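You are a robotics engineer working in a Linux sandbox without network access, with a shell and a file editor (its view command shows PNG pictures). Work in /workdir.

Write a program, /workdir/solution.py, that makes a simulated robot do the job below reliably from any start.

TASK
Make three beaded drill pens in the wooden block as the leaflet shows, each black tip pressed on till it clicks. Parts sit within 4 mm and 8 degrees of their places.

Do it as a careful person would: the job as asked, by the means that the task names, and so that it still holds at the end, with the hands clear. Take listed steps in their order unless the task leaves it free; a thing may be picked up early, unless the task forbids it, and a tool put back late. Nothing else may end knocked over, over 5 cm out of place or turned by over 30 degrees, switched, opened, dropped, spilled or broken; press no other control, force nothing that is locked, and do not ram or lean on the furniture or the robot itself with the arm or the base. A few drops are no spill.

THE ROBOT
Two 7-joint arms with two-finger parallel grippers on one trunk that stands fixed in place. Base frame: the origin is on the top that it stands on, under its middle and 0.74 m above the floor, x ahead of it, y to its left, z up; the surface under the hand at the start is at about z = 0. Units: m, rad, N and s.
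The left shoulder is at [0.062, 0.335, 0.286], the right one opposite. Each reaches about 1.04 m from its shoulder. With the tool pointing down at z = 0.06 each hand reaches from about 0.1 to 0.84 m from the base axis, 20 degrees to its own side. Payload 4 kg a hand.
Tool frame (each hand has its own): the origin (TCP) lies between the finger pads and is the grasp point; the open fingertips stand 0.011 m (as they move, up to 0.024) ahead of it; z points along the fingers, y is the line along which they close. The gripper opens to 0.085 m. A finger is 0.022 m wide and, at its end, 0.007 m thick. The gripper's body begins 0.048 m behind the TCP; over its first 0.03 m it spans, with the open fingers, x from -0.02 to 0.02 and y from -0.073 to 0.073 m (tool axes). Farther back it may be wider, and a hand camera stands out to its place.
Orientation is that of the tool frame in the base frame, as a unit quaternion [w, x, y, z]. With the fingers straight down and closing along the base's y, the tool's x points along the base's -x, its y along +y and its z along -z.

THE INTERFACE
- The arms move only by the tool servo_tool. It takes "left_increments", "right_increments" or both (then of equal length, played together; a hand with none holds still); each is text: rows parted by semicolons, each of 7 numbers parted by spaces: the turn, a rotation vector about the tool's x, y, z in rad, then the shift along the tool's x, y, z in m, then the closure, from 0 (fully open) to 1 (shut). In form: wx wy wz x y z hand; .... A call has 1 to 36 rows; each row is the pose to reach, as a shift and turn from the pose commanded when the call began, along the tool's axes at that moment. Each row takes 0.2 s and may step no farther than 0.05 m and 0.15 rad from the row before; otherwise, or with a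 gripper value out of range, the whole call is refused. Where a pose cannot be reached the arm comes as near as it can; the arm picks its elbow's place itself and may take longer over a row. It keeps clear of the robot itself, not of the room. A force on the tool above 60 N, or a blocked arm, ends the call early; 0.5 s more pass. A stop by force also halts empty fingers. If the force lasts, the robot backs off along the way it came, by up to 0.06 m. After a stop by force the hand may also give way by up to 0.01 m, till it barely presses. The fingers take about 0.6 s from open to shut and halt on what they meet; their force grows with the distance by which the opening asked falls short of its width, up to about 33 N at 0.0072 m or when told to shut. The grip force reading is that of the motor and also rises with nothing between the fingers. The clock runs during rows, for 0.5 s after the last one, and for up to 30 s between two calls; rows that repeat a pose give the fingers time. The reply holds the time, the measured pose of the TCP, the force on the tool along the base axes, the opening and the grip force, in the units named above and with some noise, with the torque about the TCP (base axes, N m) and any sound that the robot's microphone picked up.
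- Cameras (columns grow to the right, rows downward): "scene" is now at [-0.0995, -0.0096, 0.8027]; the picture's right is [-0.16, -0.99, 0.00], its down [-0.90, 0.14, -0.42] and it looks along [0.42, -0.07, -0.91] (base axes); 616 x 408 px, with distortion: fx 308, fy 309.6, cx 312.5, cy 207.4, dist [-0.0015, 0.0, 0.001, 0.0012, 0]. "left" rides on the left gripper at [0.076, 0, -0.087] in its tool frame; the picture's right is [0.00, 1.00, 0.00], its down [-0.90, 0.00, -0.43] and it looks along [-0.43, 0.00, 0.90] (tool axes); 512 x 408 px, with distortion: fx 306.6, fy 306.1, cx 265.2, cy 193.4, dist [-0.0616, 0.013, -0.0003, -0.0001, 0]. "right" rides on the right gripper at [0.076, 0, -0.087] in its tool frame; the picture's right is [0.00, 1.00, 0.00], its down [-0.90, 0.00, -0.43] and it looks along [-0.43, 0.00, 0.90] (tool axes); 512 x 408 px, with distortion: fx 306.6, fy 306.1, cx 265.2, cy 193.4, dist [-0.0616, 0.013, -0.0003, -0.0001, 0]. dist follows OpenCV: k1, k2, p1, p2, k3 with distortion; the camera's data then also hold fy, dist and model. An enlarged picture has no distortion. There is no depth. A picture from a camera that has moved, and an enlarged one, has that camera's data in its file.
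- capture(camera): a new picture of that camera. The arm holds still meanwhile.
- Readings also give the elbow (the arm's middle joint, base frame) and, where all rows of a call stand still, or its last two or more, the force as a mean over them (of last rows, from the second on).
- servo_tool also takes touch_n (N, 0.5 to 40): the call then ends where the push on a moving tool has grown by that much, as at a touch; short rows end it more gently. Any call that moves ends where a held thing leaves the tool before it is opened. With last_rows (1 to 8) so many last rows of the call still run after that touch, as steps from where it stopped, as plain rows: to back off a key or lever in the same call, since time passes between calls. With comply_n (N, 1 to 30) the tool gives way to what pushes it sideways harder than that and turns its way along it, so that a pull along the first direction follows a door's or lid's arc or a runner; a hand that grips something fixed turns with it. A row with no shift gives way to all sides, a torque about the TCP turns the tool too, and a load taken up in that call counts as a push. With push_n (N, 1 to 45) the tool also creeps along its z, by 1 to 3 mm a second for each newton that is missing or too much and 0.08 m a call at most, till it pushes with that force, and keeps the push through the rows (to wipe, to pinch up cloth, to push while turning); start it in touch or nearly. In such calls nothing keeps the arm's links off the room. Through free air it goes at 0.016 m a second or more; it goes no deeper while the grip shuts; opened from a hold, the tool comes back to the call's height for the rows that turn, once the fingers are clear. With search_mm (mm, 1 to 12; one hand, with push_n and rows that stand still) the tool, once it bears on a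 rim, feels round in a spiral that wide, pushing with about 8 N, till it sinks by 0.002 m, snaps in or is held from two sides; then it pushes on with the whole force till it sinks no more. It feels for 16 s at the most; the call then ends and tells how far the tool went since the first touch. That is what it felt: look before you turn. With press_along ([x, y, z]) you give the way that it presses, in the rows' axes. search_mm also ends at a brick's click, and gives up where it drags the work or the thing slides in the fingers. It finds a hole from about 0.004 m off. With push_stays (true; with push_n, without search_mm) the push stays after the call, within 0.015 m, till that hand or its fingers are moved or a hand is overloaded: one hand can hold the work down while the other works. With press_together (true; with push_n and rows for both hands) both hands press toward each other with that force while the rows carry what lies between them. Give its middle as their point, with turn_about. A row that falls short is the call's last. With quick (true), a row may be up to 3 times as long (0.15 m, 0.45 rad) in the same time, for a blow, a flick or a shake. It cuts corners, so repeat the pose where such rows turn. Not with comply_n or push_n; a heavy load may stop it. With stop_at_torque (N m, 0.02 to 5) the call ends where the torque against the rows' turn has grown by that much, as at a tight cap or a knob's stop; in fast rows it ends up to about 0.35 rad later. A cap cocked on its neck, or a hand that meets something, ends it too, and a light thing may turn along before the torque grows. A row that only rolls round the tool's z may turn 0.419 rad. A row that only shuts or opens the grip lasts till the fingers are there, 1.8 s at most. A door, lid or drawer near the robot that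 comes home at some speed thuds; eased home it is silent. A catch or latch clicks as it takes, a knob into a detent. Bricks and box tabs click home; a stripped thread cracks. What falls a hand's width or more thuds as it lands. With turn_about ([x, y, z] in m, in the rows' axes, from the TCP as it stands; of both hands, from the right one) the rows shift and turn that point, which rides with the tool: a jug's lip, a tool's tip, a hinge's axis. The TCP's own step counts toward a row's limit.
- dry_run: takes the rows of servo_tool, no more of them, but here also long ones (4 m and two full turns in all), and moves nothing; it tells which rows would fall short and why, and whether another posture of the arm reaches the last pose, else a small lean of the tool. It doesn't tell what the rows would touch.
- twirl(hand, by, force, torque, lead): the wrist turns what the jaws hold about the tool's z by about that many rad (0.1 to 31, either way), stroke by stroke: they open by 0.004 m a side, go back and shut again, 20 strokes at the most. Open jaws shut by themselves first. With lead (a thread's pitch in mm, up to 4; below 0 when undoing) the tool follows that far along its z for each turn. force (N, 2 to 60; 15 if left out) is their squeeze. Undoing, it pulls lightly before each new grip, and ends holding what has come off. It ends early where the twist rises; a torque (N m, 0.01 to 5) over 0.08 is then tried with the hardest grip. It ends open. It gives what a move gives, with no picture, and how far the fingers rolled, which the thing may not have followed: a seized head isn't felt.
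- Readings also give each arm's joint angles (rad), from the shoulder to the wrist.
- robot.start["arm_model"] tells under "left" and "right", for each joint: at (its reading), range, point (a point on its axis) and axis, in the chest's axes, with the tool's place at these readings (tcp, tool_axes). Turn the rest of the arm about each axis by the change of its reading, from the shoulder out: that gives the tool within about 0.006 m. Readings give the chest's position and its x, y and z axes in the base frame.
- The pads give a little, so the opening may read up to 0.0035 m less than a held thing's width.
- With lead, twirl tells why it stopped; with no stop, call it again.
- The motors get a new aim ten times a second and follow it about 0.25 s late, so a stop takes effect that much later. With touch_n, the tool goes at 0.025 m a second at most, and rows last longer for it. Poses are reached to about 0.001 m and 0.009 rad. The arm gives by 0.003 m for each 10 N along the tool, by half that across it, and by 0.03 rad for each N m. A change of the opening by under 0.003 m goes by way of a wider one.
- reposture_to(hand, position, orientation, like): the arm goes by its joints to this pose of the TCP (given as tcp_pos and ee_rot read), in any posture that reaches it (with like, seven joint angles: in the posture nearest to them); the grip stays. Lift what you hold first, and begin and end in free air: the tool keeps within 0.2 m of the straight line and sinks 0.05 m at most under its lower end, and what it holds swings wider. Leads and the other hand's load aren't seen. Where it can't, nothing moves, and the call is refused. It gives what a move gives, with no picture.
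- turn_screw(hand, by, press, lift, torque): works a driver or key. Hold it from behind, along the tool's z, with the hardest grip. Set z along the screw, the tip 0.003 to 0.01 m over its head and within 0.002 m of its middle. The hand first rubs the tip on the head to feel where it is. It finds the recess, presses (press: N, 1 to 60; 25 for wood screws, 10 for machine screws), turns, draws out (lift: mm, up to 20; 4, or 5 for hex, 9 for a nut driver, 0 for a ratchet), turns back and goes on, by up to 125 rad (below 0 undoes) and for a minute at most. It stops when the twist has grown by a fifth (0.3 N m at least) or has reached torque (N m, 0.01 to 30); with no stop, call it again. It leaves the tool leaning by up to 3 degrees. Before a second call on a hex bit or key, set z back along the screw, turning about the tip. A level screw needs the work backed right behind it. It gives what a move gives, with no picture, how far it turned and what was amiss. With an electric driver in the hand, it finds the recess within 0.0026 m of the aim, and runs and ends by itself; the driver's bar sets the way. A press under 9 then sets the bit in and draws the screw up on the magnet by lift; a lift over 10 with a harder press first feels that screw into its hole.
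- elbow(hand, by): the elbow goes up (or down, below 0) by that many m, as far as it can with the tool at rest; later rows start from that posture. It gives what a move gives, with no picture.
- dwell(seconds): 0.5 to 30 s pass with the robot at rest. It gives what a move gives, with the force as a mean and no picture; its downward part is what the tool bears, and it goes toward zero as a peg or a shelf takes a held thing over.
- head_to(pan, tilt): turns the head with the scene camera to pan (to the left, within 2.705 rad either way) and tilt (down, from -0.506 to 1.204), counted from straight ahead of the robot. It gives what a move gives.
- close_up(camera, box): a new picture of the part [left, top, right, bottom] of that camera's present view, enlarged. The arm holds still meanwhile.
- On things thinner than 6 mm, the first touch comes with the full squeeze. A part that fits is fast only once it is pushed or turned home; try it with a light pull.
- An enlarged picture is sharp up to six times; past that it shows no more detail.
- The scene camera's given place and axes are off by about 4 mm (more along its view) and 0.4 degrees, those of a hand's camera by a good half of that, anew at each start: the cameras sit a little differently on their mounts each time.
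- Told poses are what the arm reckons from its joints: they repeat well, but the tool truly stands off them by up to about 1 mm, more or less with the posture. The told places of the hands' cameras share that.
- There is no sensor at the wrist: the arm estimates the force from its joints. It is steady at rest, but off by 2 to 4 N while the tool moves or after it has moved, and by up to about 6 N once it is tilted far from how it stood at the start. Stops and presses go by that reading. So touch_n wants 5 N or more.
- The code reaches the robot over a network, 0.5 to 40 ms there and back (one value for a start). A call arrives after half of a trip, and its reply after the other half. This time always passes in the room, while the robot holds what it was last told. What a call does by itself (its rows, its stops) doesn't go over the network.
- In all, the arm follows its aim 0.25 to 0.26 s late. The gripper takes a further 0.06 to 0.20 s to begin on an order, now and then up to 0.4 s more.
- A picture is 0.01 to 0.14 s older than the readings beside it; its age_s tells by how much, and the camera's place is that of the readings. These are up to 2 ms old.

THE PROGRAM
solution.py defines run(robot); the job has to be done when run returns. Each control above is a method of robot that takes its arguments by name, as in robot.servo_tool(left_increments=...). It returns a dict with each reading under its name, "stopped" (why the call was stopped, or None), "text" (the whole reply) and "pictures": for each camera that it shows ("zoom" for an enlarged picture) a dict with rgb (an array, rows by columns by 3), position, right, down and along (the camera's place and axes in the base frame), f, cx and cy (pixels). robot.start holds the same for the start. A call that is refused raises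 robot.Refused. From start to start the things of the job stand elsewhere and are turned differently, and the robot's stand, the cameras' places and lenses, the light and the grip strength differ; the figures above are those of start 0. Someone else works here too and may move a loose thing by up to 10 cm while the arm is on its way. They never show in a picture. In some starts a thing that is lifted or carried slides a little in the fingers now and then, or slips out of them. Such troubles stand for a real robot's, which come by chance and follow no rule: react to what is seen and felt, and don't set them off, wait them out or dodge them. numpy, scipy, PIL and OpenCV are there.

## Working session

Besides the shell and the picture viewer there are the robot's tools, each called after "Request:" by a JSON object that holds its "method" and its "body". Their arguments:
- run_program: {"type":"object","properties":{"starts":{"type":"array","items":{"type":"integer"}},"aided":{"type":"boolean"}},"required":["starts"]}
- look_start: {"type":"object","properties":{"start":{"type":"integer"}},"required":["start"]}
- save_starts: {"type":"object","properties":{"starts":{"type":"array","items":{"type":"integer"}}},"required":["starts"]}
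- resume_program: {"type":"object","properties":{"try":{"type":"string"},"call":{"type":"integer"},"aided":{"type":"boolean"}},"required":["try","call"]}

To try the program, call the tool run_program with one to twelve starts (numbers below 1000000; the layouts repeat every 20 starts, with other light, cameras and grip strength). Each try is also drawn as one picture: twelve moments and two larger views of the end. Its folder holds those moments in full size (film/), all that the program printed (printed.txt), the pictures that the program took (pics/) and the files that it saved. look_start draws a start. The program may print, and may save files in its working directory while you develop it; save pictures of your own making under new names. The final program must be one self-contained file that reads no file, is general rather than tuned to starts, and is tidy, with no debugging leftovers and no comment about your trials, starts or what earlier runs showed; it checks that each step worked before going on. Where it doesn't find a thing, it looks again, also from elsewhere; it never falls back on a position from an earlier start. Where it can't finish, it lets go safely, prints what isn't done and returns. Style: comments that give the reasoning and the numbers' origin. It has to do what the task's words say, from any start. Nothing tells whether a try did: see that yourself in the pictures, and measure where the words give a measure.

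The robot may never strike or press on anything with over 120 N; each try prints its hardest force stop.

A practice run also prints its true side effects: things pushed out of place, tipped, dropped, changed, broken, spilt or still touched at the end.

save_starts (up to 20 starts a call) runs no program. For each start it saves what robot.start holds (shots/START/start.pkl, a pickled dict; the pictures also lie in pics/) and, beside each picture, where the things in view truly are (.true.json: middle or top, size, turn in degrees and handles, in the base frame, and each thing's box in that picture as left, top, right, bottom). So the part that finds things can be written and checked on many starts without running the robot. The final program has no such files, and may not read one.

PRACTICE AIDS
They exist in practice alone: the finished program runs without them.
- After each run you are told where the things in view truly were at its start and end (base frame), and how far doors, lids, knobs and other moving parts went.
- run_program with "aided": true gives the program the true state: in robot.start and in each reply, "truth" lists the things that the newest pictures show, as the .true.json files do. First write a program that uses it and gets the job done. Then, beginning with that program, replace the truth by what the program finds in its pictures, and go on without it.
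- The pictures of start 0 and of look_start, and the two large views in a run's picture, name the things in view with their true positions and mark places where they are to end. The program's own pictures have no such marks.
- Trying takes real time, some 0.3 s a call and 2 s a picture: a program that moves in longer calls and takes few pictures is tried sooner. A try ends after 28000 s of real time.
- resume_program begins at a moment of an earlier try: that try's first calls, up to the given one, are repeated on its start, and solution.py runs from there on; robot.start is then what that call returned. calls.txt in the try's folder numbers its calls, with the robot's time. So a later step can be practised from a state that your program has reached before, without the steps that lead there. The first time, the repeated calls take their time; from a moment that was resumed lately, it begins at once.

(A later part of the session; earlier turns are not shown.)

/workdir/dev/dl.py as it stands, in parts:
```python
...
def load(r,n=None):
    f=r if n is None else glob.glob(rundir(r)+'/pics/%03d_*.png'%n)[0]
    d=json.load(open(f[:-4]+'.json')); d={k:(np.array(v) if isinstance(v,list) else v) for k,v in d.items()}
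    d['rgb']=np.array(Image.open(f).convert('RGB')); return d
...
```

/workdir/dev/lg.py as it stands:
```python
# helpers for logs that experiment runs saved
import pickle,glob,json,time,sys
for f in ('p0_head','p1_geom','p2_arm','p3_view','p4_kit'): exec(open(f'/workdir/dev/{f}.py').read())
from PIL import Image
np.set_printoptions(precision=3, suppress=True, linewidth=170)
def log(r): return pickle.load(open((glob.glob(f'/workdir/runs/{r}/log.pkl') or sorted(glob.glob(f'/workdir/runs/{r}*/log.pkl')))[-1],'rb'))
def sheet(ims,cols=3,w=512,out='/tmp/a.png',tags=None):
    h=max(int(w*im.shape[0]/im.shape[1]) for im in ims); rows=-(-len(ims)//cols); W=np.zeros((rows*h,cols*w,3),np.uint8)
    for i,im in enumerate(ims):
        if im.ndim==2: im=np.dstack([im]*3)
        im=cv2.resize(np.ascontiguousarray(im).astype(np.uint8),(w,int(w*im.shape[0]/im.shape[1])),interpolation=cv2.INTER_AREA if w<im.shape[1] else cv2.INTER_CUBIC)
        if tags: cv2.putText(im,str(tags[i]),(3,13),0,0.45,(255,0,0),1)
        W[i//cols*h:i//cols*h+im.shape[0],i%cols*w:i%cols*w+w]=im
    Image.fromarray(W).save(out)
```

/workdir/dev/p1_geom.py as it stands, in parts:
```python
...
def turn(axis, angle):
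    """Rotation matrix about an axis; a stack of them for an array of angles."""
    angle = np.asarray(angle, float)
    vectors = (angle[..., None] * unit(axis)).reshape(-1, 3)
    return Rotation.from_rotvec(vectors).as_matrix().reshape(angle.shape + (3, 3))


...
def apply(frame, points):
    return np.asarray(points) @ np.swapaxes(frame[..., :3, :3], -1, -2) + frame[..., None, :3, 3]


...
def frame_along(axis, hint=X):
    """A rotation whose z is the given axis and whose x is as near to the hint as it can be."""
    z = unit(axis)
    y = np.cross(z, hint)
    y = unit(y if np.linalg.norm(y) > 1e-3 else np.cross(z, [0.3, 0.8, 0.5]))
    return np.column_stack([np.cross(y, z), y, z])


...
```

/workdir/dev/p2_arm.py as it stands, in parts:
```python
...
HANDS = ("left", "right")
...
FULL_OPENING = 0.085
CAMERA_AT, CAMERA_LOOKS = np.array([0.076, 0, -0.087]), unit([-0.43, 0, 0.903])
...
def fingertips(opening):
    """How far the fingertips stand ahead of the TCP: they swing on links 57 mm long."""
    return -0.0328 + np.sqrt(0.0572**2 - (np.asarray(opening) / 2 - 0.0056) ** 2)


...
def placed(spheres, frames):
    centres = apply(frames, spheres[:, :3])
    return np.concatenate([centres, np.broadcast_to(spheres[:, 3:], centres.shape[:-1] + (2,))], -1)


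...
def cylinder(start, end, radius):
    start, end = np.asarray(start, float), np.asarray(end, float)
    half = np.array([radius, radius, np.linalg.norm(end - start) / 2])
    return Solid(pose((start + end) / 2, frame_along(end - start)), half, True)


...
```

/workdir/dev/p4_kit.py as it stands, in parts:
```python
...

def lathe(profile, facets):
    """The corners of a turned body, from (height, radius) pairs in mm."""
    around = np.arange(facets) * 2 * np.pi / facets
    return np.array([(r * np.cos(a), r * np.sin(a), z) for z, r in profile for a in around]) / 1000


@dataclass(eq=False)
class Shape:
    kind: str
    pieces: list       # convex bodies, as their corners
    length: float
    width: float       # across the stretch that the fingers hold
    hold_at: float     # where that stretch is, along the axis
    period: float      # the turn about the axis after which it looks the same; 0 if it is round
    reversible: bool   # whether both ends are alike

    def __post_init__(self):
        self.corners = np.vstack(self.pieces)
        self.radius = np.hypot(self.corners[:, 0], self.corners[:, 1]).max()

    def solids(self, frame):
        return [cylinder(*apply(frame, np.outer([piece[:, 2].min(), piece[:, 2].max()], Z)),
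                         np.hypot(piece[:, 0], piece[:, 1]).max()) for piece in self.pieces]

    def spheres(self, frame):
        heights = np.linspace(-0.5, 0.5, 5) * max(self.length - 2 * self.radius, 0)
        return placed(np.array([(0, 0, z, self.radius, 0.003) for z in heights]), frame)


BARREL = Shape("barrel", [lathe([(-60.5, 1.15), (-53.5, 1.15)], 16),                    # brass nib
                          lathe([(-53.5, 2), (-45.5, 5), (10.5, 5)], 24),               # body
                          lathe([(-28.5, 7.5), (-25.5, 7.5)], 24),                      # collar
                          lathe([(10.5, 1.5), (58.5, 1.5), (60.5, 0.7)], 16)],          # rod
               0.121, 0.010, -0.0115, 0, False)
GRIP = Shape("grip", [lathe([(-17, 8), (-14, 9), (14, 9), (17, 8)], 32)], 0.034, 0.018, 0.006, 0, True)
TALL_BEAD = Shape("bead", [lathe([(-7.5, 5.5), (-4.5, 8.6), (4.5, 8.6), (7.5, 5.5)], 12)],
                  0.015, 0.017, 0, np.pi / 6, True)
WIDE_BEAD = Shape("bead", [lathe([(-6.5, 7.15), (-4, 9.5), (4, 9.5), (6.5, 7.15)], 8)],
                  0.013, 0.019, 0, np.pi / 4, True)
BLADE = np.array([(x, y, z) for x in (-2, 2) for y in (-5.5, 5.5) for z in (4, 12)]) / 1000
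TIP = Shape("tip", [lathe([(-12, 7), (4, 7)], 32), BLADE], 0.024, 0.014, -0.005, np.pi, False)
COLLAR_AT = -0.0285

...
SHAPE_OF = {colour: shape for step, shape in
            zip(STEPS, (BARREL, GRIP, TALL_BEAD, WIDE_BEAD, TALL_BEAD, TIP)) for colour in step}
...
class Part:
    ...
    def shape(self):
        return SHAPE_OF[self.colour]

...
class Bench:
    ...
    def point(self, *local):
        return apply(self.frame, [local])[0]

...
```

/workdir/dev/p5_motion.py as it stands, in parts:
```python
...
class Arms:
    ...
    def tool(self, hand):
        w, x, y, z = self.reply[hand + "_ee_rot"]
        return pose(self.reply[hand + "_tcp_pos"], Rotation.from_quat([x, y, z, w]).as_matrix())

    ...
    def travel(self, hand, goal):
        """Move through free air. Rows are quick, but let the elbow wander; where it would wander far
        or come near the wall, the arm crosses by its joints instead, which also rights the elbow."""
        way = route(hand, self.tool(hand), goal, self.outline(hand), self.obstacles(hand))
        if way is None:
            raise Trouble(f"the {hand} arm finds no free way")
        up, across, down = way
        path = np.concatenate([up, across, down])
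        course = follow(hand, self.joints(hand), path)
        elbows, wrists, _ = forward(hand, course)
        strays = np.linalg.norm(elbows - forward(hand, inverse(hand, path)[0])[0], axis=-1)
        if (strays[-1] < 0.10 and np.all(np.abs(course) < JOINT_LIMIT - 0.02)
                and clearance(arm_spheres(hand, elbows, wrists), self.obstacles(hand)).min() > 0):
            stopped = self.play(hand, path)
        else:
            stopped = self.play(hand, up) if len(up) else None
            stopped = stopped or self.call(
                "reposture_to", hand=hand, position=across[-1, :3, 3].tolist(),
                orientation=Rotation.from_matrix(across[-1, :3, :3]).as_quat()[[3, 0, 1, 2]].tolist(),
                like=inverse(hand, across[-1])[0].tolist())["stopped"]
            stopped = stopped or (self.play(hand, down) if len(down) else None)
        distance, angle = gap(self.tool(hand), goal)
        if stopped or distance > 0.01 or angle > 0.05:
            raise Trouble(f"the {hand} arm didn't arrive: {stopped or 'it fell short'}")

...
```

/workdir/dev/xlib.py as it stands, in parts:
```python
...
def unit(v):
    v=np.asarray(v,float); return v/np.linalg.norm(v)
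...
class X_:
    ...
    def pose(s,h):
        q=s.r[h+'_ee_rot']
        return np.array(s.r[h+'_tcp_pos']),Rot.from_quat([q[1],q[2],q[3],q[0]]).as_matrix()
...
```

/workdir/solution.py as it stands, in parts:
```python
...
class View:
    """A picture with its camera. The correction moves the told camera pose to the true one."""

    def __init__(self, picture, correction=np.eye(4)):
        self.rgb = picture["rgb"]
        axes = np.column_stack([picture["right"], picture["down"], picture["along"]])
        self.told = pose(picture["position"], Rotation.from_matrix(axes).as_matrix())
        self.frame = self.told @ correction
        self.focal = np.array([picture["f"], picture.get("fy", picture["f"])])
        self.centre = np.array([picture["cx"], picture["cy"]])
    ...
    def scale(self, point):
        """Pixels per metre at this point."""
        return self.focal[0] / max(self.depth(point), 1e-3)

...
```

View /tmp/a.png

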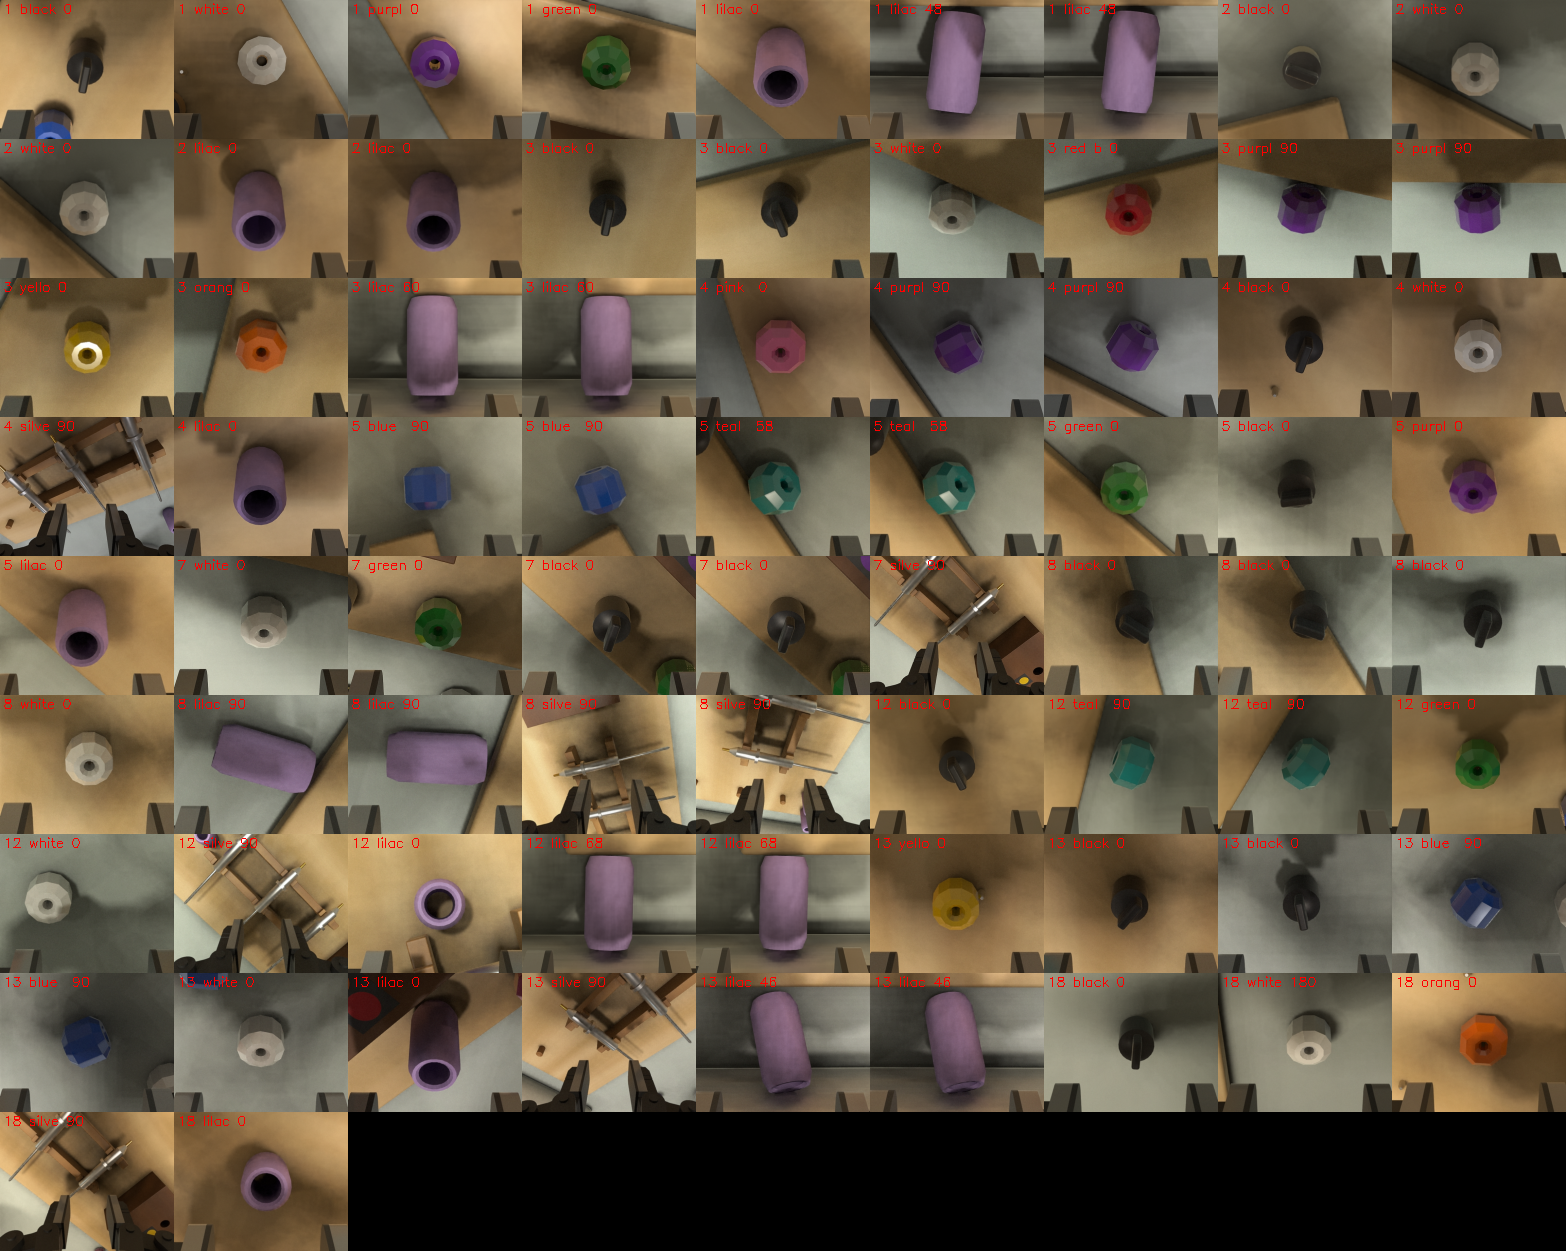

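```bash
cd /workdir && cat > dev/p0_head.py <<'E'
"""Make three beaded drill pens in the wooden block."""

from dataclasses import dataclass, field

import cv2
import numpy as np
from scipy.spatial import ConvexHull
from scipy.spatial.transform import Rotation
E
cat > dev/p3_view.py <<'E'


# ------------------------------------------------------------------------------------------------
# Pictures, and fitting a thing's known edges to them
# ------------------------------------------------------------------------------------------------

DIRECTIONS = 8      # edges are sorted by their direction into so many maps


class View:
    """A picture with its camera. The correction moves the told camera pose to the true one."""

    def __init__(self, picture, correction=np.eye(4)):
        self.rgb = picture["rgb"]
        axes = np.column_stack([picture["right"], picture["down"], picture["along"]])
        self.told = pose(picture["position"], Rotation.from_matrix(axes).as_matrix())
        self.frame = self.told @ correction
        self.focal = np.array([picture["f"], picture.get("fy", picture["f"])])
        self.centre = np.array([picture["cx"], picture["cy"]])
        self.distortion = np.array(picture.get("dist", np.zeros(5)), float)
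        self.size = np.array(self.rgb.shape[1::-1])
        # In logarithms, light and colour cast become offsets; the 12 keeps the grain in the dark down.
        self.tones = np.log(self.rgb.astype(np.float32) + 12)
        self.thin_edges, self.edge_maps = None, {}

    @property
    def position(self):
        return self.frame[:3, 3]

    def depth(self, points):
        return (np.asarray(points) - self.position) @ self.frame[:3, 2]

    def scale(self, point):
        """Pixels per metre at this point."""
        return self.focal[0] / max(self.depth(point), 1e-3)

    def project(self, points):
        local = (np.asarray(points) - self.position) @ self.frame[:3, :3]
        flat = local[..., :2] / np.maximum(local[..., 2:], 1e-3)
        if self.distortion.any():
            k1, k2, p1, p2, k3 = self.distortion
            x, y = flat[..., 0], flat[..., 1]
            r2 = np.minimum(x * x + y * y, 3.0)
            radial = 1 + r2 * (k1 + r2 * (k2 + r2 * k3))
            flat = np.stack([x * radial + 2 * p1 * x * y + p2 * (r2 + 2 * x * x),
                             y * radial + p1 * (r2 + 2 * y * y) + 2 * p2 * x * y], -1)
        return flat * self.focal + self.centre

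    def ray(self, pixel):
        flat = (np.asarray(pixel, float) - self.centre) / self.focal
        if self.distortion.any():
            flat = cv2.undistortPoints(flat.reshape(-1, 1, 2), np.eye(3), self.distortion).reshape(flat.shape)
        return unit(np.concatenate([flat, np.ones_like(flat[..., :1])], -1) @ self.frame[:3, :3].T)

    def level_with(self, point, height):
        """Where the line of sight through the point passes this height."""
        sight = point - self.position
        return self.position + sight * (height - self.position[2]) / sight[2]

    def inside(self, pixels, border=0):
        return np.all((pixels >= border) & (pixels <= self.size - 1 - border), axis=-1)

    def tones_at(self, points):
        """The tones at a two-dimensional array of points."""
        pixels = self.project(points).astype(np.float32)
        return cv2.remap(self.tones, pixels, None, cv2.INTER_LINEAR, borderMode=cv2.BORDER_REPLICATE)

    def find_edges(self):
        """Edges one pixel wide, with their direction and a strength from 0 to 1. A change of hue counts
        for more than one of brightness, which every shadow has."""
        smooth = cv2.GaussianBlur(self.tones, (0, 0), 1.1)
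        grey = smooth.mean(-1, keepdims=True)
        channels = np.concatenate([grey, 1.6 * (smooth - grey)], -1)
        dx, dy = (cv2.Sobel(channels, -1, *order, scale=1 / 8) for order in ((1, 0), (0, 1)))
        xx, yy, xy = (dx * dx).sum(-1), (dy * dy).sum(-1), (dx * dy).sum(-1)
        angle = np.arctan2(2 * xy, xx - yy) / 2
        steep = np.sqrt((xx + yy + np.hypot(xx - yy, 2 * xy)) / 2)
        grid = np.stack(np.meshgrid(*map(np.arange, self.size)), -1).astype(np.float32)
        step = np.stack([np.cos(angle), np.sin(angle)], -1)
        ridge = np.all([steep >= cv2.remap(steep, grid + side * step, None, cv2.INTER_LINEAR)
                        for side in (1, -1)], axis=0)
        above_grain = np.maximum(steep - 2 * np.median(steep), 0) * ridge
        rows, columns = np.nonzero(above_grain)
        strength = above_grain[rows, columns]
        return rows, columns, angle[rows, columns], strength / (strength + 0.015)

    def edges(self, blur):
        """How near each pixel is to an edge of each direction, to within about blur pixels; with the
        factor by which these maps are smaller than the picture."""
        level = max(int(round(np.log2(blur))), 0)
        if level not in self.edge_maps:
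            self.thin_edges = self.thin_edges or self.find_edges()
            rows, columns, angle, strength = self.thin_edges
            shrink = 2 ** max(level - 1, 0)
            sigma = 2**level / shrink
            maps = np.zeros((DIRECTIONS, *(self.size[::-1] // shrink + 2)), np.float32)
            cells = tuple(np.rint(index / shrink).astype(int) for index in (rows, columns))
            for k, layer in enumerate(maps):
                np.add.at(layer, cells, strength * np.cos(angle - k * np.pi / DIRECTIONS) ** 8)
                layer[:] = cv2.GaussianBlur(layer, (0, 0), sigma) * np.sqrt(2 * np.pi) * sigma / shrink
            self.edge_maps[level] = np.minimum(maps, 0.9), shrink
        return self.edge_maps[level]


class Model:
    """Convex bodies, and flat marks given as (outline, normal), as points along all their edges."""

    def __init__(self, bodies=(), marks=(), spacing=0.001):
        self.planes, edges = [], []
        for corners in bodies:
            hull = ConvexHull(corners)
            self.planes.append(np.unique(hull.equations.round(7), axis=0))
            for face, corner in zip(*np.nonzero(hull.neighbors > np.arange(len(hull.neighbors))[:, None])):
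                normals = hull.equations[[face, hull.neighbors[face, corner]], :3]
                if normals[0] @ normals[1] < 0.9999:
                    edges.append((*corners[np.delete(hull.simplices[face], corner)], *normals))
        for outline, normal in marks:
            edges += [(a, b, normal, normal) for a, b in zip(outline, outline[1:])]
        start, end, first, second = np.swapaxes(np.array(edges), 0, 1)
        counts = np.ceil(np.linalg.norm(end - start, axis=-1) / spacing).astype(int)
        edge = np.repeat(np.arange(len(edges)), counts)
        self.steps = ((end - start) / counts[:, None])[edge]
        self.points = start[edge] + self.steps * np.concatenate([np.arange(n) + 0.5 for n in counts])[:, None]
        self.normals = np.array([first[edge], second[edge]])
        # Inside the outline, an edge shows only if it is a mark or a crease of over 25 degrees.
        bend = (first * second).sum(-1)[edge]
        self.inner_weight = np.where(bend > 0.9999, 1.0, np.where(bend < 0.9, 0.4, 0))

    def hides(self, frame, eye, points):
        """Which of the points lie behind these bodies. They count as a little smaller than they are,
        so as not to hide their own surface."""
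        local = apply(np.linalg.inv(frame), np.vstack([eye, points]))
        hidden = np.zeros(len(points), bool)
        for planes in self.planes:
            slope = (local[1:] - local[0]) @ planes[:, :3].T
            meets = -(planes[:, :3] @ local[0] + planes[:, 3] + 0.0002) / np.where(slope == 0, 1e-12, slope)
            enters = np.where(slope < 0, meets, 0).max(-1)
            hidden |= enters < np.where(slope >= 0, meets, 1).min(-1).clip(max=1)
        return hidden

    def seen(self, frame, view, cover):
        """The edge points in view: their places, their directions in the picture and their weights."""
        facing = ((apply(np.linalg.inv(frame), [view.position]) - self.points) * self.normals).sum(-1) > 0
        weights = np.where(facing[0] != facing[1], 1.0, facing[0] * self.inner_weight)
        keep = np.flatnonzero(weights)
        points, steps = apply(frame, self.points[keep]), self.steps[keep] @ frame[:3, :3].T
        pixels = view.project(points)
        along = view.project(points + steps) - pixels
        shown = view.inside(pixels, 2)
        for model, place in [(self, frame), *cover]:
            shown[shown] = ~model.hides(place, view.position, points[shown])
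        across = np.arctan2(along[:, 1], along[:, 0]) + np.pi / 2
        directions = np.rint(across / np.pi * DIRECTIONS).astype(int) % DIRECTIONS
        return points[shown], directions[shown], (weights[keep] * np.linalg.norm(along, axis=-1))[shown]


class Fit:
    """The search for a model's pose near a guess. It may shift along and turn about the given axes by
    about the six spreads. Each stage draws poses at random, keeps the tenth that lies best on the
    picture's edges, and draws again round those; later stages use sharper edges."""

    def __init__(self, model, guess, spread, axes=np.eye(3)):
        self.model, self.guess, self.spread, self.axes = model, guess, np.asarray(spread, float), axes
        self.mean, self.scatter, self.score = np.zeros(6), np.eye(6), 0.0
        self.random = np.random.default_rng(0)

    def pose_at(self, offset):
        shift, twist = (offset * self.spread).reshape(2, 3) @ self.axes.T
        return pose(self.guess[:3, 3] + shift, Rotation.from_rotvec(twist).as_matrix() @ self.guess[:3, :3])

    @property
    def frame(self):
        return self.pose_at(self.mean)

    def scorer(self, view, cover, blur, most_points):
        """A function that scores many offsets at once, taking the edges to move in step with them."""
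        frame = self.frame
        points, directions, weights = self.model.seen(frame, view, cover)
        if len(points) < 8:
            return lambda offsets: np.zeros(len(offsets))
        pick = slice(None, None, len(points) // most_points + 1)
        points, directions, weights = points[pick], directions[pick], weights[pick] / weights[pick].sum()
        maps, shrink = view.edges(blur * view.scale(points.mean(0)))
        nudged = np.array([self.pose_at(self.mean + nudge) for nudge in 0.01 * np.eye(6)]) @ np.linalg.inv(frame)
        pixels, mean = view.project(points) / shrink, self.mean
        slopes = ((view.project(apply(nudged, points)) / shrink - pixels) / 0.01).reshape(6, -1)

        def score(offsets):
            moved = pixels + ((offsets - mean) @ slopes).reshape(len(offsets), -1, 2)
            cells = np.rint(moved).astype(int).clip(0, np.array(maps.shape[:0:-1]) - 1)
            return maps[directions, cells[..., 1], cells[..., 0]] @ weights
        return score

    def refine(self, views, blurs, cover=(), draws=400):
        for blur in blurs:
            scorers = [self.scorer(view, cover, blur, draws // 2) for view in views]
            for _ in range(3):
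                offsets = self.mean + self.random.standard_normal((draws, 6)) @ np.linalg.cholesky(self.scatter).T
                scores = np.mean([score(offsets) for score in scorers], axis=0) - 0.004 * (offsets**2).sum(-1)
                best = offsets[np.argsort(scores)[-draws // 10:]] - self.mean
                self.mean = self.mean + best.mean(0)
                self.scatter = 0.15 * self.scatter + 0.85 * best.T @ best / len(best)
        self.score = np.mean([self.scorer(view, cover, blurs[-1], 1000)(self.mean[None])[0] for view in views])
        return self
E
cat > dev/p4b_fingers.py <<'E'


def slab(outline, low, high):
    """A flat body between two values of y, from its outline in x and z."""
    return np.array([(x, y, z) for x, z in outline for y in (low, high)])


def finger_model(opening, pads_only=False):
    """The fingers in the tool's frame. A pad is 22 by 37 mm with rounded corners; a pale stripe runs
    along its side, from 1.3 to 6.3 mm behind its face."""
    face, tip = opening / 2, fingertips(opening)
    rear, quarter = tip - 0.0372, np.linspace(0, np.pi / 2, 5)
    corner = np.column_stack([0.0066 + 0.0044 * np.cos(quarter), tip - 0.0044 * (1 - np.sin(quarter))])
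    outline = np.vstack([corner, corner * [-1, 1], [(0.011, rear), (-0.011, rear)]])
    bodies = [slab(outline, face - 0.0003, face + 0.0063),
              slab([(x, z) for x in (-0.007, 0.007) for z in (tip - 0.006, rear)], face + 0.0063, face + 0.013),
              slab([(x, z) for x in (-0.014, 0.014) for z in (rear - 0.003, -0.05)], face + 0.003, face + 0.03)]
    stripe = np.array([(0.011, face + 0.0013, z) for z in (tip - 0.0044, rear)])
    mirrors = ([1, 1, 1], [1, -1, 1])
    return Model([body * mirror for body in bodies[:1 if pads_only else 3] for mirror in mirrors],
                 [(stripe * mirror, X) for mirror in mirrors])


def camera_correction(views, tool, opening):
    """Where a hand's camera truly sits, told by where it sees the open pads. This also leaves out the
    arm's own error, which the told camera pose shares with the told tool pose."""
    pads = finger_model(opening, pads_only=True)
    pads.points = pads.points - CAMERA_AT
    told = tool @ pose(CAMERA_AT)
    fit = Fit(pads, told, [0.0025] * 3 + [0.003] * 3, tool[:3, :3]).refine(
        views, (0.003, 0.0015, 0.0008, 0.0004, 0.0002, 0.0001), draws=1000)
    camera = views[0].told
    return np.linalg.inv(camera) @ told @ np.linalg.inv(fit.frame) @ camera, fit.score
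E
sed -i "s/for f in ('p0_head','p1_geom','p2_arm','p3_view','p4_kit'): exec(open(f'\/workdir\/dev\/{f}.py').read())/for f in sorted(glob.glob('\/workdir\/dev\/p[0-8]*.py')): exec(open(f).read())/" dev/lg.py
cat >> dev/lg.py <<'E'
def overlay(view,items,cover=(),im=None,col=(0,255,0)):
    im=view.rgb.copy() if im is None else im
    for m,f in items:
        p,_,w=m.seen(f,view,cover)
        for u in view.project(p): cv2.circle(im,(int(round(u[0])),int(round(u[1]))),1,col,-1)
    return im
STARTS=(1,2,3,4,5,7,8,12,13,18)
E
cat > /tmp/c.py <<'E'
exec(open('/workdir/dev/lg.py').read())
BA=pickle.load(open('/workdir/dev/ba.pkl','rb')); ims=[]; out={}
for run in ['008_start0','008_start8','008_start14']+['011_start%d'%n for n in STARTS]:
    for h in HANDS:
        L=[e for e in log(run) if e['tag'] in('finger1','finger-1') and e['hand']==h]
        for k in range(0,len(L),2):
            if k==2: continue
            t=time.time(); e=L[k]; C,s=camera_correction([View(x['pic']) for x in L[k:k+2]],e['tool'],e['opening'])
            if k==0: out[run,h]=C
            # what matters: where a point near the TCP appears
            v=View(e['pic']); d=lambda C: (apply(np.linalg.inv(e['tool'])@v.told@C@np.linalg.inv(v.told)@e['tool'],[[0,0,0.03]])[0]-[0,0,0.03])*1000
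            print(run,h,'%.3f s %.2f t %.1f'%(e['opening'],s,time.time()-t),C[:3,3]*1000,np.degrees(Rotation.from_matrix(C[:3,:3]).as_rotvec()).round(2),d(C).round(2),d(BA[run,h]).round(2) if (run,h) in BA else '')
            if run[-1] in '08' and k==0: ims.append(overlay(View(e['pic'],C),[(finger_model(e['opening']),e['tool'])]))
pickle.dump(out,open('/workdir/dev/cal.pkl','wb')); sheet(ims[:6],3,512)
E
python3 /tmp/c.py
```

```text
008_start0 left 0.085 s 0.65 t 0.5 [ 1.473 -1.048  3.427] [ 0.03 -0.01 -0.02] [-0.47  1.47  3.58] [-0.3   1.1   2.27]
008_start0 left 0.020 s 0.62 t 0.4 [ 1.644 -1.186  5.822] [-0.01 -0.08  0.05] [-1.46  1.44  5.75] [-0.3   1.1   2.27]
008_start0 right 0.085 s 0.70 t 0.3 [2.451 0.974 1.453] [0.08 0.21 0.16] [-1.34  2.9   0.99] [-0.11  2.09  1.32]
008_start0 right 0.020 s 0.64 t 0.4 [2.304 0.817 3.481] [0.02 0.2  0.05] [-2.2   2.78  2.81] [-0.11  2.09  1.32]
008_start8 left 0.085 s 0.59 t 0.3 [-1.242  2.96   4.298] [0.04 0.08 0.04] [-4.43 -1.05  2.66] [-3.58 -1.13  1.62]
008_start8 left 0.020 s 0.55 t 0.4 [-1.249  2.846  6.793] [0.03 0.08 0.01] [-5.44 -1.06  4.94] [-3.58 -1.13  1.62]
008_start8 right 0.085 s 0.65 t 0.3 [-1.326  2.245 -3.121] [0.02 0.07 0.23] [-0.63 -1.23 -3.75] [-0.81 -0.35 -3.49]
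008_start8 right 0.020 s 0.50 t 0.4 [-1.209  2.083  1.43 ] [-0.03  0.01  0.06] [-2.55 -1.2   0.36] [-0.81 -0.35 -3.49]
008_start14 left 0.085 s 0.64 t 0.3 [-0.827  0.511  0.506] [ 0.03 -0.02 -0.01] [-0.61 -0.87  0.28] [-0.01 -1.45 -0.03]
008_start14 left 0.020 s 0.61 t 0.4 [-0.849  0.607  2.897] [ 0.08 -0.03 -0.02] [-1.64 -0.93  2.46] [-0.01 -1.45 -0.03]
008_start14 right 0.085 s 0.60 t 0.3 [-1.232  3.421  2.63 ] [-0.06  0.15  0.14] [-4.33 -0.92  0.83] [-3.03 -0.81  0.42]
008_start14 right 0.020 s 0.47 t 0.4 [-1.373  3.617  6.709] [ 0.05  0.21 -0.09] [-6.05 -0.82  4.56] [-3.03 -0.81  0.42]
011_start1 left 0.085 s 0.63 t 0.3 [-0.309  1.464  4.791] [ 0.08  0.02 -0.13] [-3.22 -0.23  3.8 ] 
011_start1 right 0.085 s 0.57 t 0.3 [ 0.85   1.756 -2.235] [ 0.03  0.05 -0.05] [-0.57  0.99 -2.74] 
011_start2 left 0.085 s 0.58 t 0.3 [0.459 0.582 5.181] [ 0.03  0.06 -0.02] [-2.69  0.61  4.47] 
011_start2 right 0.085 s 0.66 t 0.4 [-0.687 -1.337 -0.098] [-0.01 -0.03  0.05] [ 1.22 -0.78  0.47] 
011_start3 left 0.085 s 0.60 t 0.3 [1.101 0.127 3.09 ] [-0.02  0.01  0.01] [-1.47  1.13  2.72] 
011_start3 right 0.085 s 0.58 t 0.4 [ 1.477 -0.002 -0.76 ] [-0.   -0.05 -0.15] [ 0.32  1.39 -0.69] 
011_start4 left 0.085 s 0.64 t 0.3 [1.505 1.524 1.847] [ 0.02 -0.11 -0.1 ] [-2.12  1.28  1.04] 
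011_start4 right 0.085 s 0.71 t 0.4 [ 0.852 -0.402  1.308] [0.01 0.13 0.19] [-0.18  1.1   1.37] 
011_start5 left 0.085 s 0.61 t 0.4 [1.646 0.848 1.233] [0.01 0.12 0.06] [-1.27  1.91  0.77] 
011_start5 right 0.085 s 0.68 t 0.4 [-3.246  0.554 -3.299] [ 0.01 -0.08  0.08] [ 0.93 -3.48 -3.21] 
011_start7 left 0.085 s 0.62 t 0.3 [-2.135 -0.146  0.045] [-0.01  0.07  0.02] [ 0.1  -1.97  0.09] 
011_start7 right 0.085 s 0.70 t 0.4 [-0.901  1.366  0.489] [ 0.03  0.03 -0.09] [-1.38 -0.81 -0.1 ] 
011_start8 left 0.085 s 0.61 t 0.5 [-1.643  2.745  4.136] [0.01 0.08 0.02] [-4.24 -1.45  2.56] 
011_start8 right 0.085 s 0.65 t 0.5 [-1.622  2.256 -3.27 ] [-0.    0.08  0.3 ] [-0.64 -1.51 -3.92] 
011_start12 left 0.085 s 0.65 t 0.5 [ 0.409  1.059 -6.497] [0.04 0.13 0.14] [ 1.92  0.69 -6.27] 
011_start12 right 0.085 s 0.64 t 0.4 [-1.368  1.046 -5.166] [ 0.05 -0.1  -0.06] [ 1.4  -1.59 -5.04] 
011_start13 left 0.085 s 0.63 t 0.4 [ 0.242  0.016 -1.098] [-0.    0.08 -0.  ] [ 0.45  0.43 -1.  ] 
011_start13 right 0.085 s 0.71 t 0.4 [-2.23   1.108 -3.895] [-0.02 -0.08  0.04] [ 0.64 -2.44 -4.02] 
011_start18 left 0.085 s 0.67 t 0.6 [-0.8   -1.412 -2.535] [ 0.03 -0.04 -0.1 ] [ 2.43 -0.87 -1.64] 
011_start18 right 0.085 s 0.60 t 0.7 [-0.821  0.799 -7.504] [ 0.04 -0.01 -0.06] [ 2.58 -0.84 -7.07] 
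```

View /tmp/a.png

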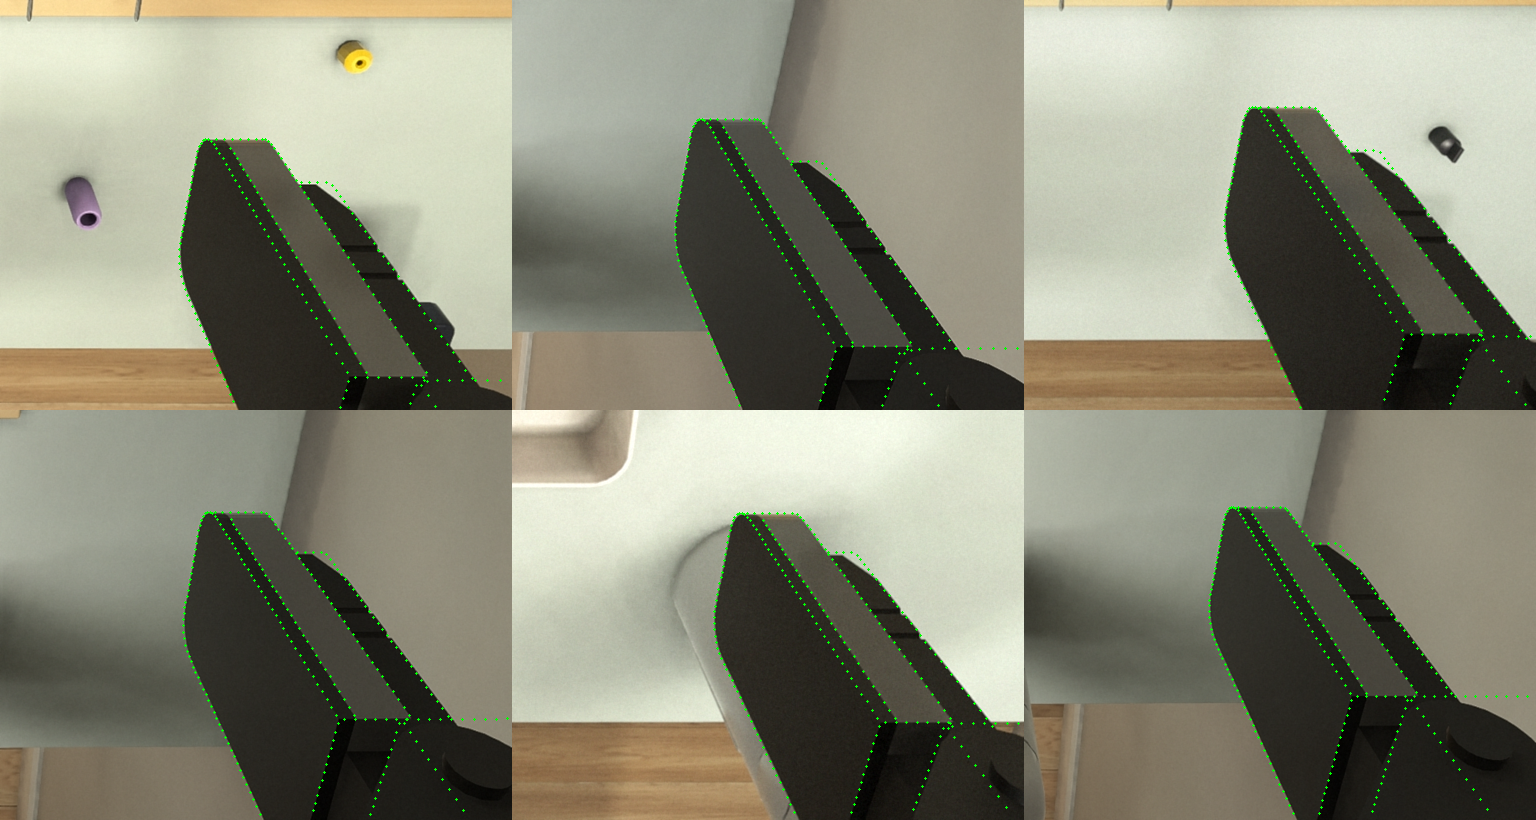

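```bash
cd /workdir && python3 - <<'E'
s=open('dev/p4b_fingers.py').read()
s=s.replace("face - 0.0003, face + 0.0063)","face, face + 0.0066)").replace("face + 0.0063, face + 0.013)","face + 0.0066, face + 0.013)").replace("face + 0.0013","face + 0.0016").replace("from 1.3 to 6.3 mm","from 1.6 to 6.6 mm")
s=s.replace("def camera_correction(views, tool, opening):","def camera_correction(views, tool):").replace("finger_model(opening, pads_only=True)","finger_model(FULL_OPENING, pads_only=True)")
open('dev/p4b_fingers.py','w').write(s)
s=open('dev/p4_kit.py').read()
a=s.index("def lathe"); b=s.index("COLLAR_AT =")
s=s[:a]+'''def lathe(profile, facets):
    """The corners of a turned body, from (height, radius) pairs in mm."""
    around = np.arange(facets) * 2 * np.pi / facets
    return np.array([(r * np.cos(a), r * np.sin(a), z) for z, r in profile for a in around]) / 1000


def ring(height, radius, facets=24):
    """The rim of a bore in an end face, as a mark."""
    return lathe([(height, radius)], facets)[np.arange(facets + 1) % facets], np.sign(height) * Z


@dataclass(eq=False)
class Shape:
    kind: str
    pieces: list        # convex bodies, as their corners
    marks: list
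    width: float        # across the stretch that the fingers hold
    stretch: tuple      # where that stretch begins and ends, along the axis
    period: float       # the turn about the axis after which it looks the same; 0 if it is round
    reversible: bool    # whether both ends are alike

    def __post_init__(self):
        self.corners = np.vstack(self.pieces)
        self.length = np.ptp(self.corners[:, 2])
        self.radius = np.hypot(self.corners[:, 0], self.corners[:, 1]).max()
        self.model = Model(self.pieces, self.marks)

    def solids(self, frame):
        return [cylinder(*apply(frame, np.outer([piece[:, 2].min(), piece[:, 2].max()], Z)),
                         np.hypot(piece[:, 0], piece[:, 1]).max()) for piece in self.pieces]

    def spheres(self, frame):
        heights = np.linspace(-0.5, 0.5, 7) * max(self.length - 2 * self.radius, 0)
        return placed(np.array([(0, 0, z, self.radius, 0.003) for z in heights]), frame)


BARREL = Shape("barrel", [lathe([(-60.5, 1.15), (-53.5, 1.15)], 16),                    # brass nib
                          lathe([(-53.5, 2), (-45.5, 5), (10.5, 5)], 24),               # body
                          lathe([(-28.5, 7.5), (-25.5, 7.5)], 24),                      # collar
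                          lathe([(10.5, 1.5), (58.5, 1.5), (60.5, 0.7)], 16)],          # rod
               [], 0.010, (-0.0255, 0.0105), 0, False)
GRIP = Shape("grip", [lathe([(-17, 7.6), (-14, 9), (14, 9), (17, 7.6)], 24)],
             [ring(end, 6) for end in (-17, 17)], 0.018, (-0.014, 0.014), 0, True)
TALL_BEAD = Shape("bead", [lathe([(-7.5, 5.5), (-4.5, 8.6), (4.5, 8.6), (7.5, 5.5)], 12)],
                  [ring(end, 3.5, 12) for end in (-7.5, 7.5)], 0.0163, (-0.0045, 0.0045), np.pi / 6, True)
WIDE_BEAD = Shape("bead", [lathe([(-6.5, 7.15), (-4, 9.5), (4, 9.5), (6.5, 7.15)], 8)],
                  [ring(end, 3.5, 8) for end in (-6.5, 6.5)], 0.0176, (-0.004, 0.004), np.pi / 4, True)
BLADE = np.array([(x, y, z) for x in (-2, 2) for y in (-5.5, 5.5) for z in (4, 12)]) / 1000
TIP = Shape("tip", [lathe([(-12, 7), (4, 7)], 24), BLADE], [ring(-12, 3.5)], 0.014, (-0.012, 0.004), np.pi, False)
'''+s[b:]
open('dev/p4_kit.py','w').write(s)
E
cat > /tmp/c.py <<'E'
exec(open('/workdir/dev/lg.py').read())
out={}; D=[]; W=[]
for run in ['008_start0']+['011_start%d'%n for n in STARTS]:
    for h in HANDS:
        L=[e for e in log(run) if e['tag'] in('finger1','finger-1') and e['hand']==h][:2]; e=L[0]; W.append(e['opening'])
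        C,s=camera_correction([View(x['pic']) for x in L],e['tool']); out[int(run.split('start')[1]),h]=C; D.append(C[:3,3]*1000)
print(np.mean(D,0),np.std(D,0),np.mean(W),np.std(W))
pickle.dump(out,open('/workdir/dev/cal.pkl','wb'))
E
python3 /tmp/c.py; echo "CAL=pickle.load(open('/workdir/dev/cal.pkl','rb'))" >> dev/lg.py
cat > /tmp/f.py <<'E'
exec(open('/workdir/dev/lg.py').read())
ims=[];tags=[]
for n,names in ((1,'white purp lilac black'),(3,'orange black'),(4,'pink'),(13,'yellow'),(8,'lilac')):
    for name in names.split():
        e=[e for e in log('011_start%d'%n) if e['tag']=='part' and e['thing']['name'].startswith(name)][0]; t=e['thing']
        v=View(e['pic'],CAL[n,e['hand']]); sh=SHAPE_OF[t['name'].split()[0]]
        if t['tilt']<5: fits=[Fit(sh.model,pose(t['centre'],turn(Z,a)),[0.002,0.002,0.0003,0.003,0.003,0.2]) for a in np.arange(0,sh.period or 0.1,0.25)]
        else: fits=[Fit(sh.model,pose(t['centre'],frame_along([np.cos(a),np.sin(a),0])),[0.002,0.002,0.0003,0.003,0.003,0.2]) for a in np.arange(0,3.14,0.3)]
        t0=time.time(); f=max([f.refine([v],(0.0015,0.0008,0.0004,0.0002)) for f in fits],key=lambda f:f.score)
        print(name,'%.2f t%.1f'%(f.score,time.time()-t0),(f.frame[:3,3]-t['centre'])*1000,'yaw',np.degrees(np.arctan2(f.frame[1,0],f.frame[0,0])).round(1),t['yaw'])
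        im=overlay(v,[(sh.model,f.frame)]); u=v.project(f.frame[:3,3]).astype(int); r=int(v.scale(f.frame[:3,3])*(0.022 if sh is GRIP else 0.014))
        im=cv2.getRectSubPix(v.rgb,(2*r,2*r),tuple(map(float,u))); k=512/(2*r); im=cv2.resize((255*(im/255)**0.7).astype(np.uint8),(512,512),interpolation=cv2.INTER_CUBIC)
        for q in v.project(sh.model.seen(f.frame,v,())[0]): cv2.circle(im,tuple(np.rint((q-u+r)*k-0.5).astype(int).tolist()),1,(0,255,0),-1)
        ims.append(im)
sheet(ims,3,512)
E
python3 /tmp/f.py
```

```text
[-0.154  0.465 -0.805] [1.487 1.074 3.493] 0.08518181818181816 0.00011922615498730867
white 0.73 t0.1 [-0.954 -1.876 -0.076] yaw 37.2 98.0
purp 0.76 t0.3 [-0.413 -1.919 -0.104] yaw 1.7 63.0
lilac 0.65 t0.1 [ 0.244 -1.628 -0.1  ] yaw -1.3 -58.0
black 0.36 t0.5 [ 0.301 -1.007 -0.202] yaw 29.9 -70.0
orange 0.66 t0.2 [-0.764 -1.225 -0.266] yaw 25.3 -20.0
black 0.41 t0.4 [-0.214 -1.91  -0.194] yaw 13.4 94.0
pink 0.67 t0.2 [ 0.19   0.545 -0.143] yaw 6.8 96.0
yellow 0.76 t0.2 [ 0.066 -0.362 -0.098] yaw 16.2 -43.0
lilac 0.77 t0.8 [0.944 0.916 0.061] yaw 102.3 102.0
```

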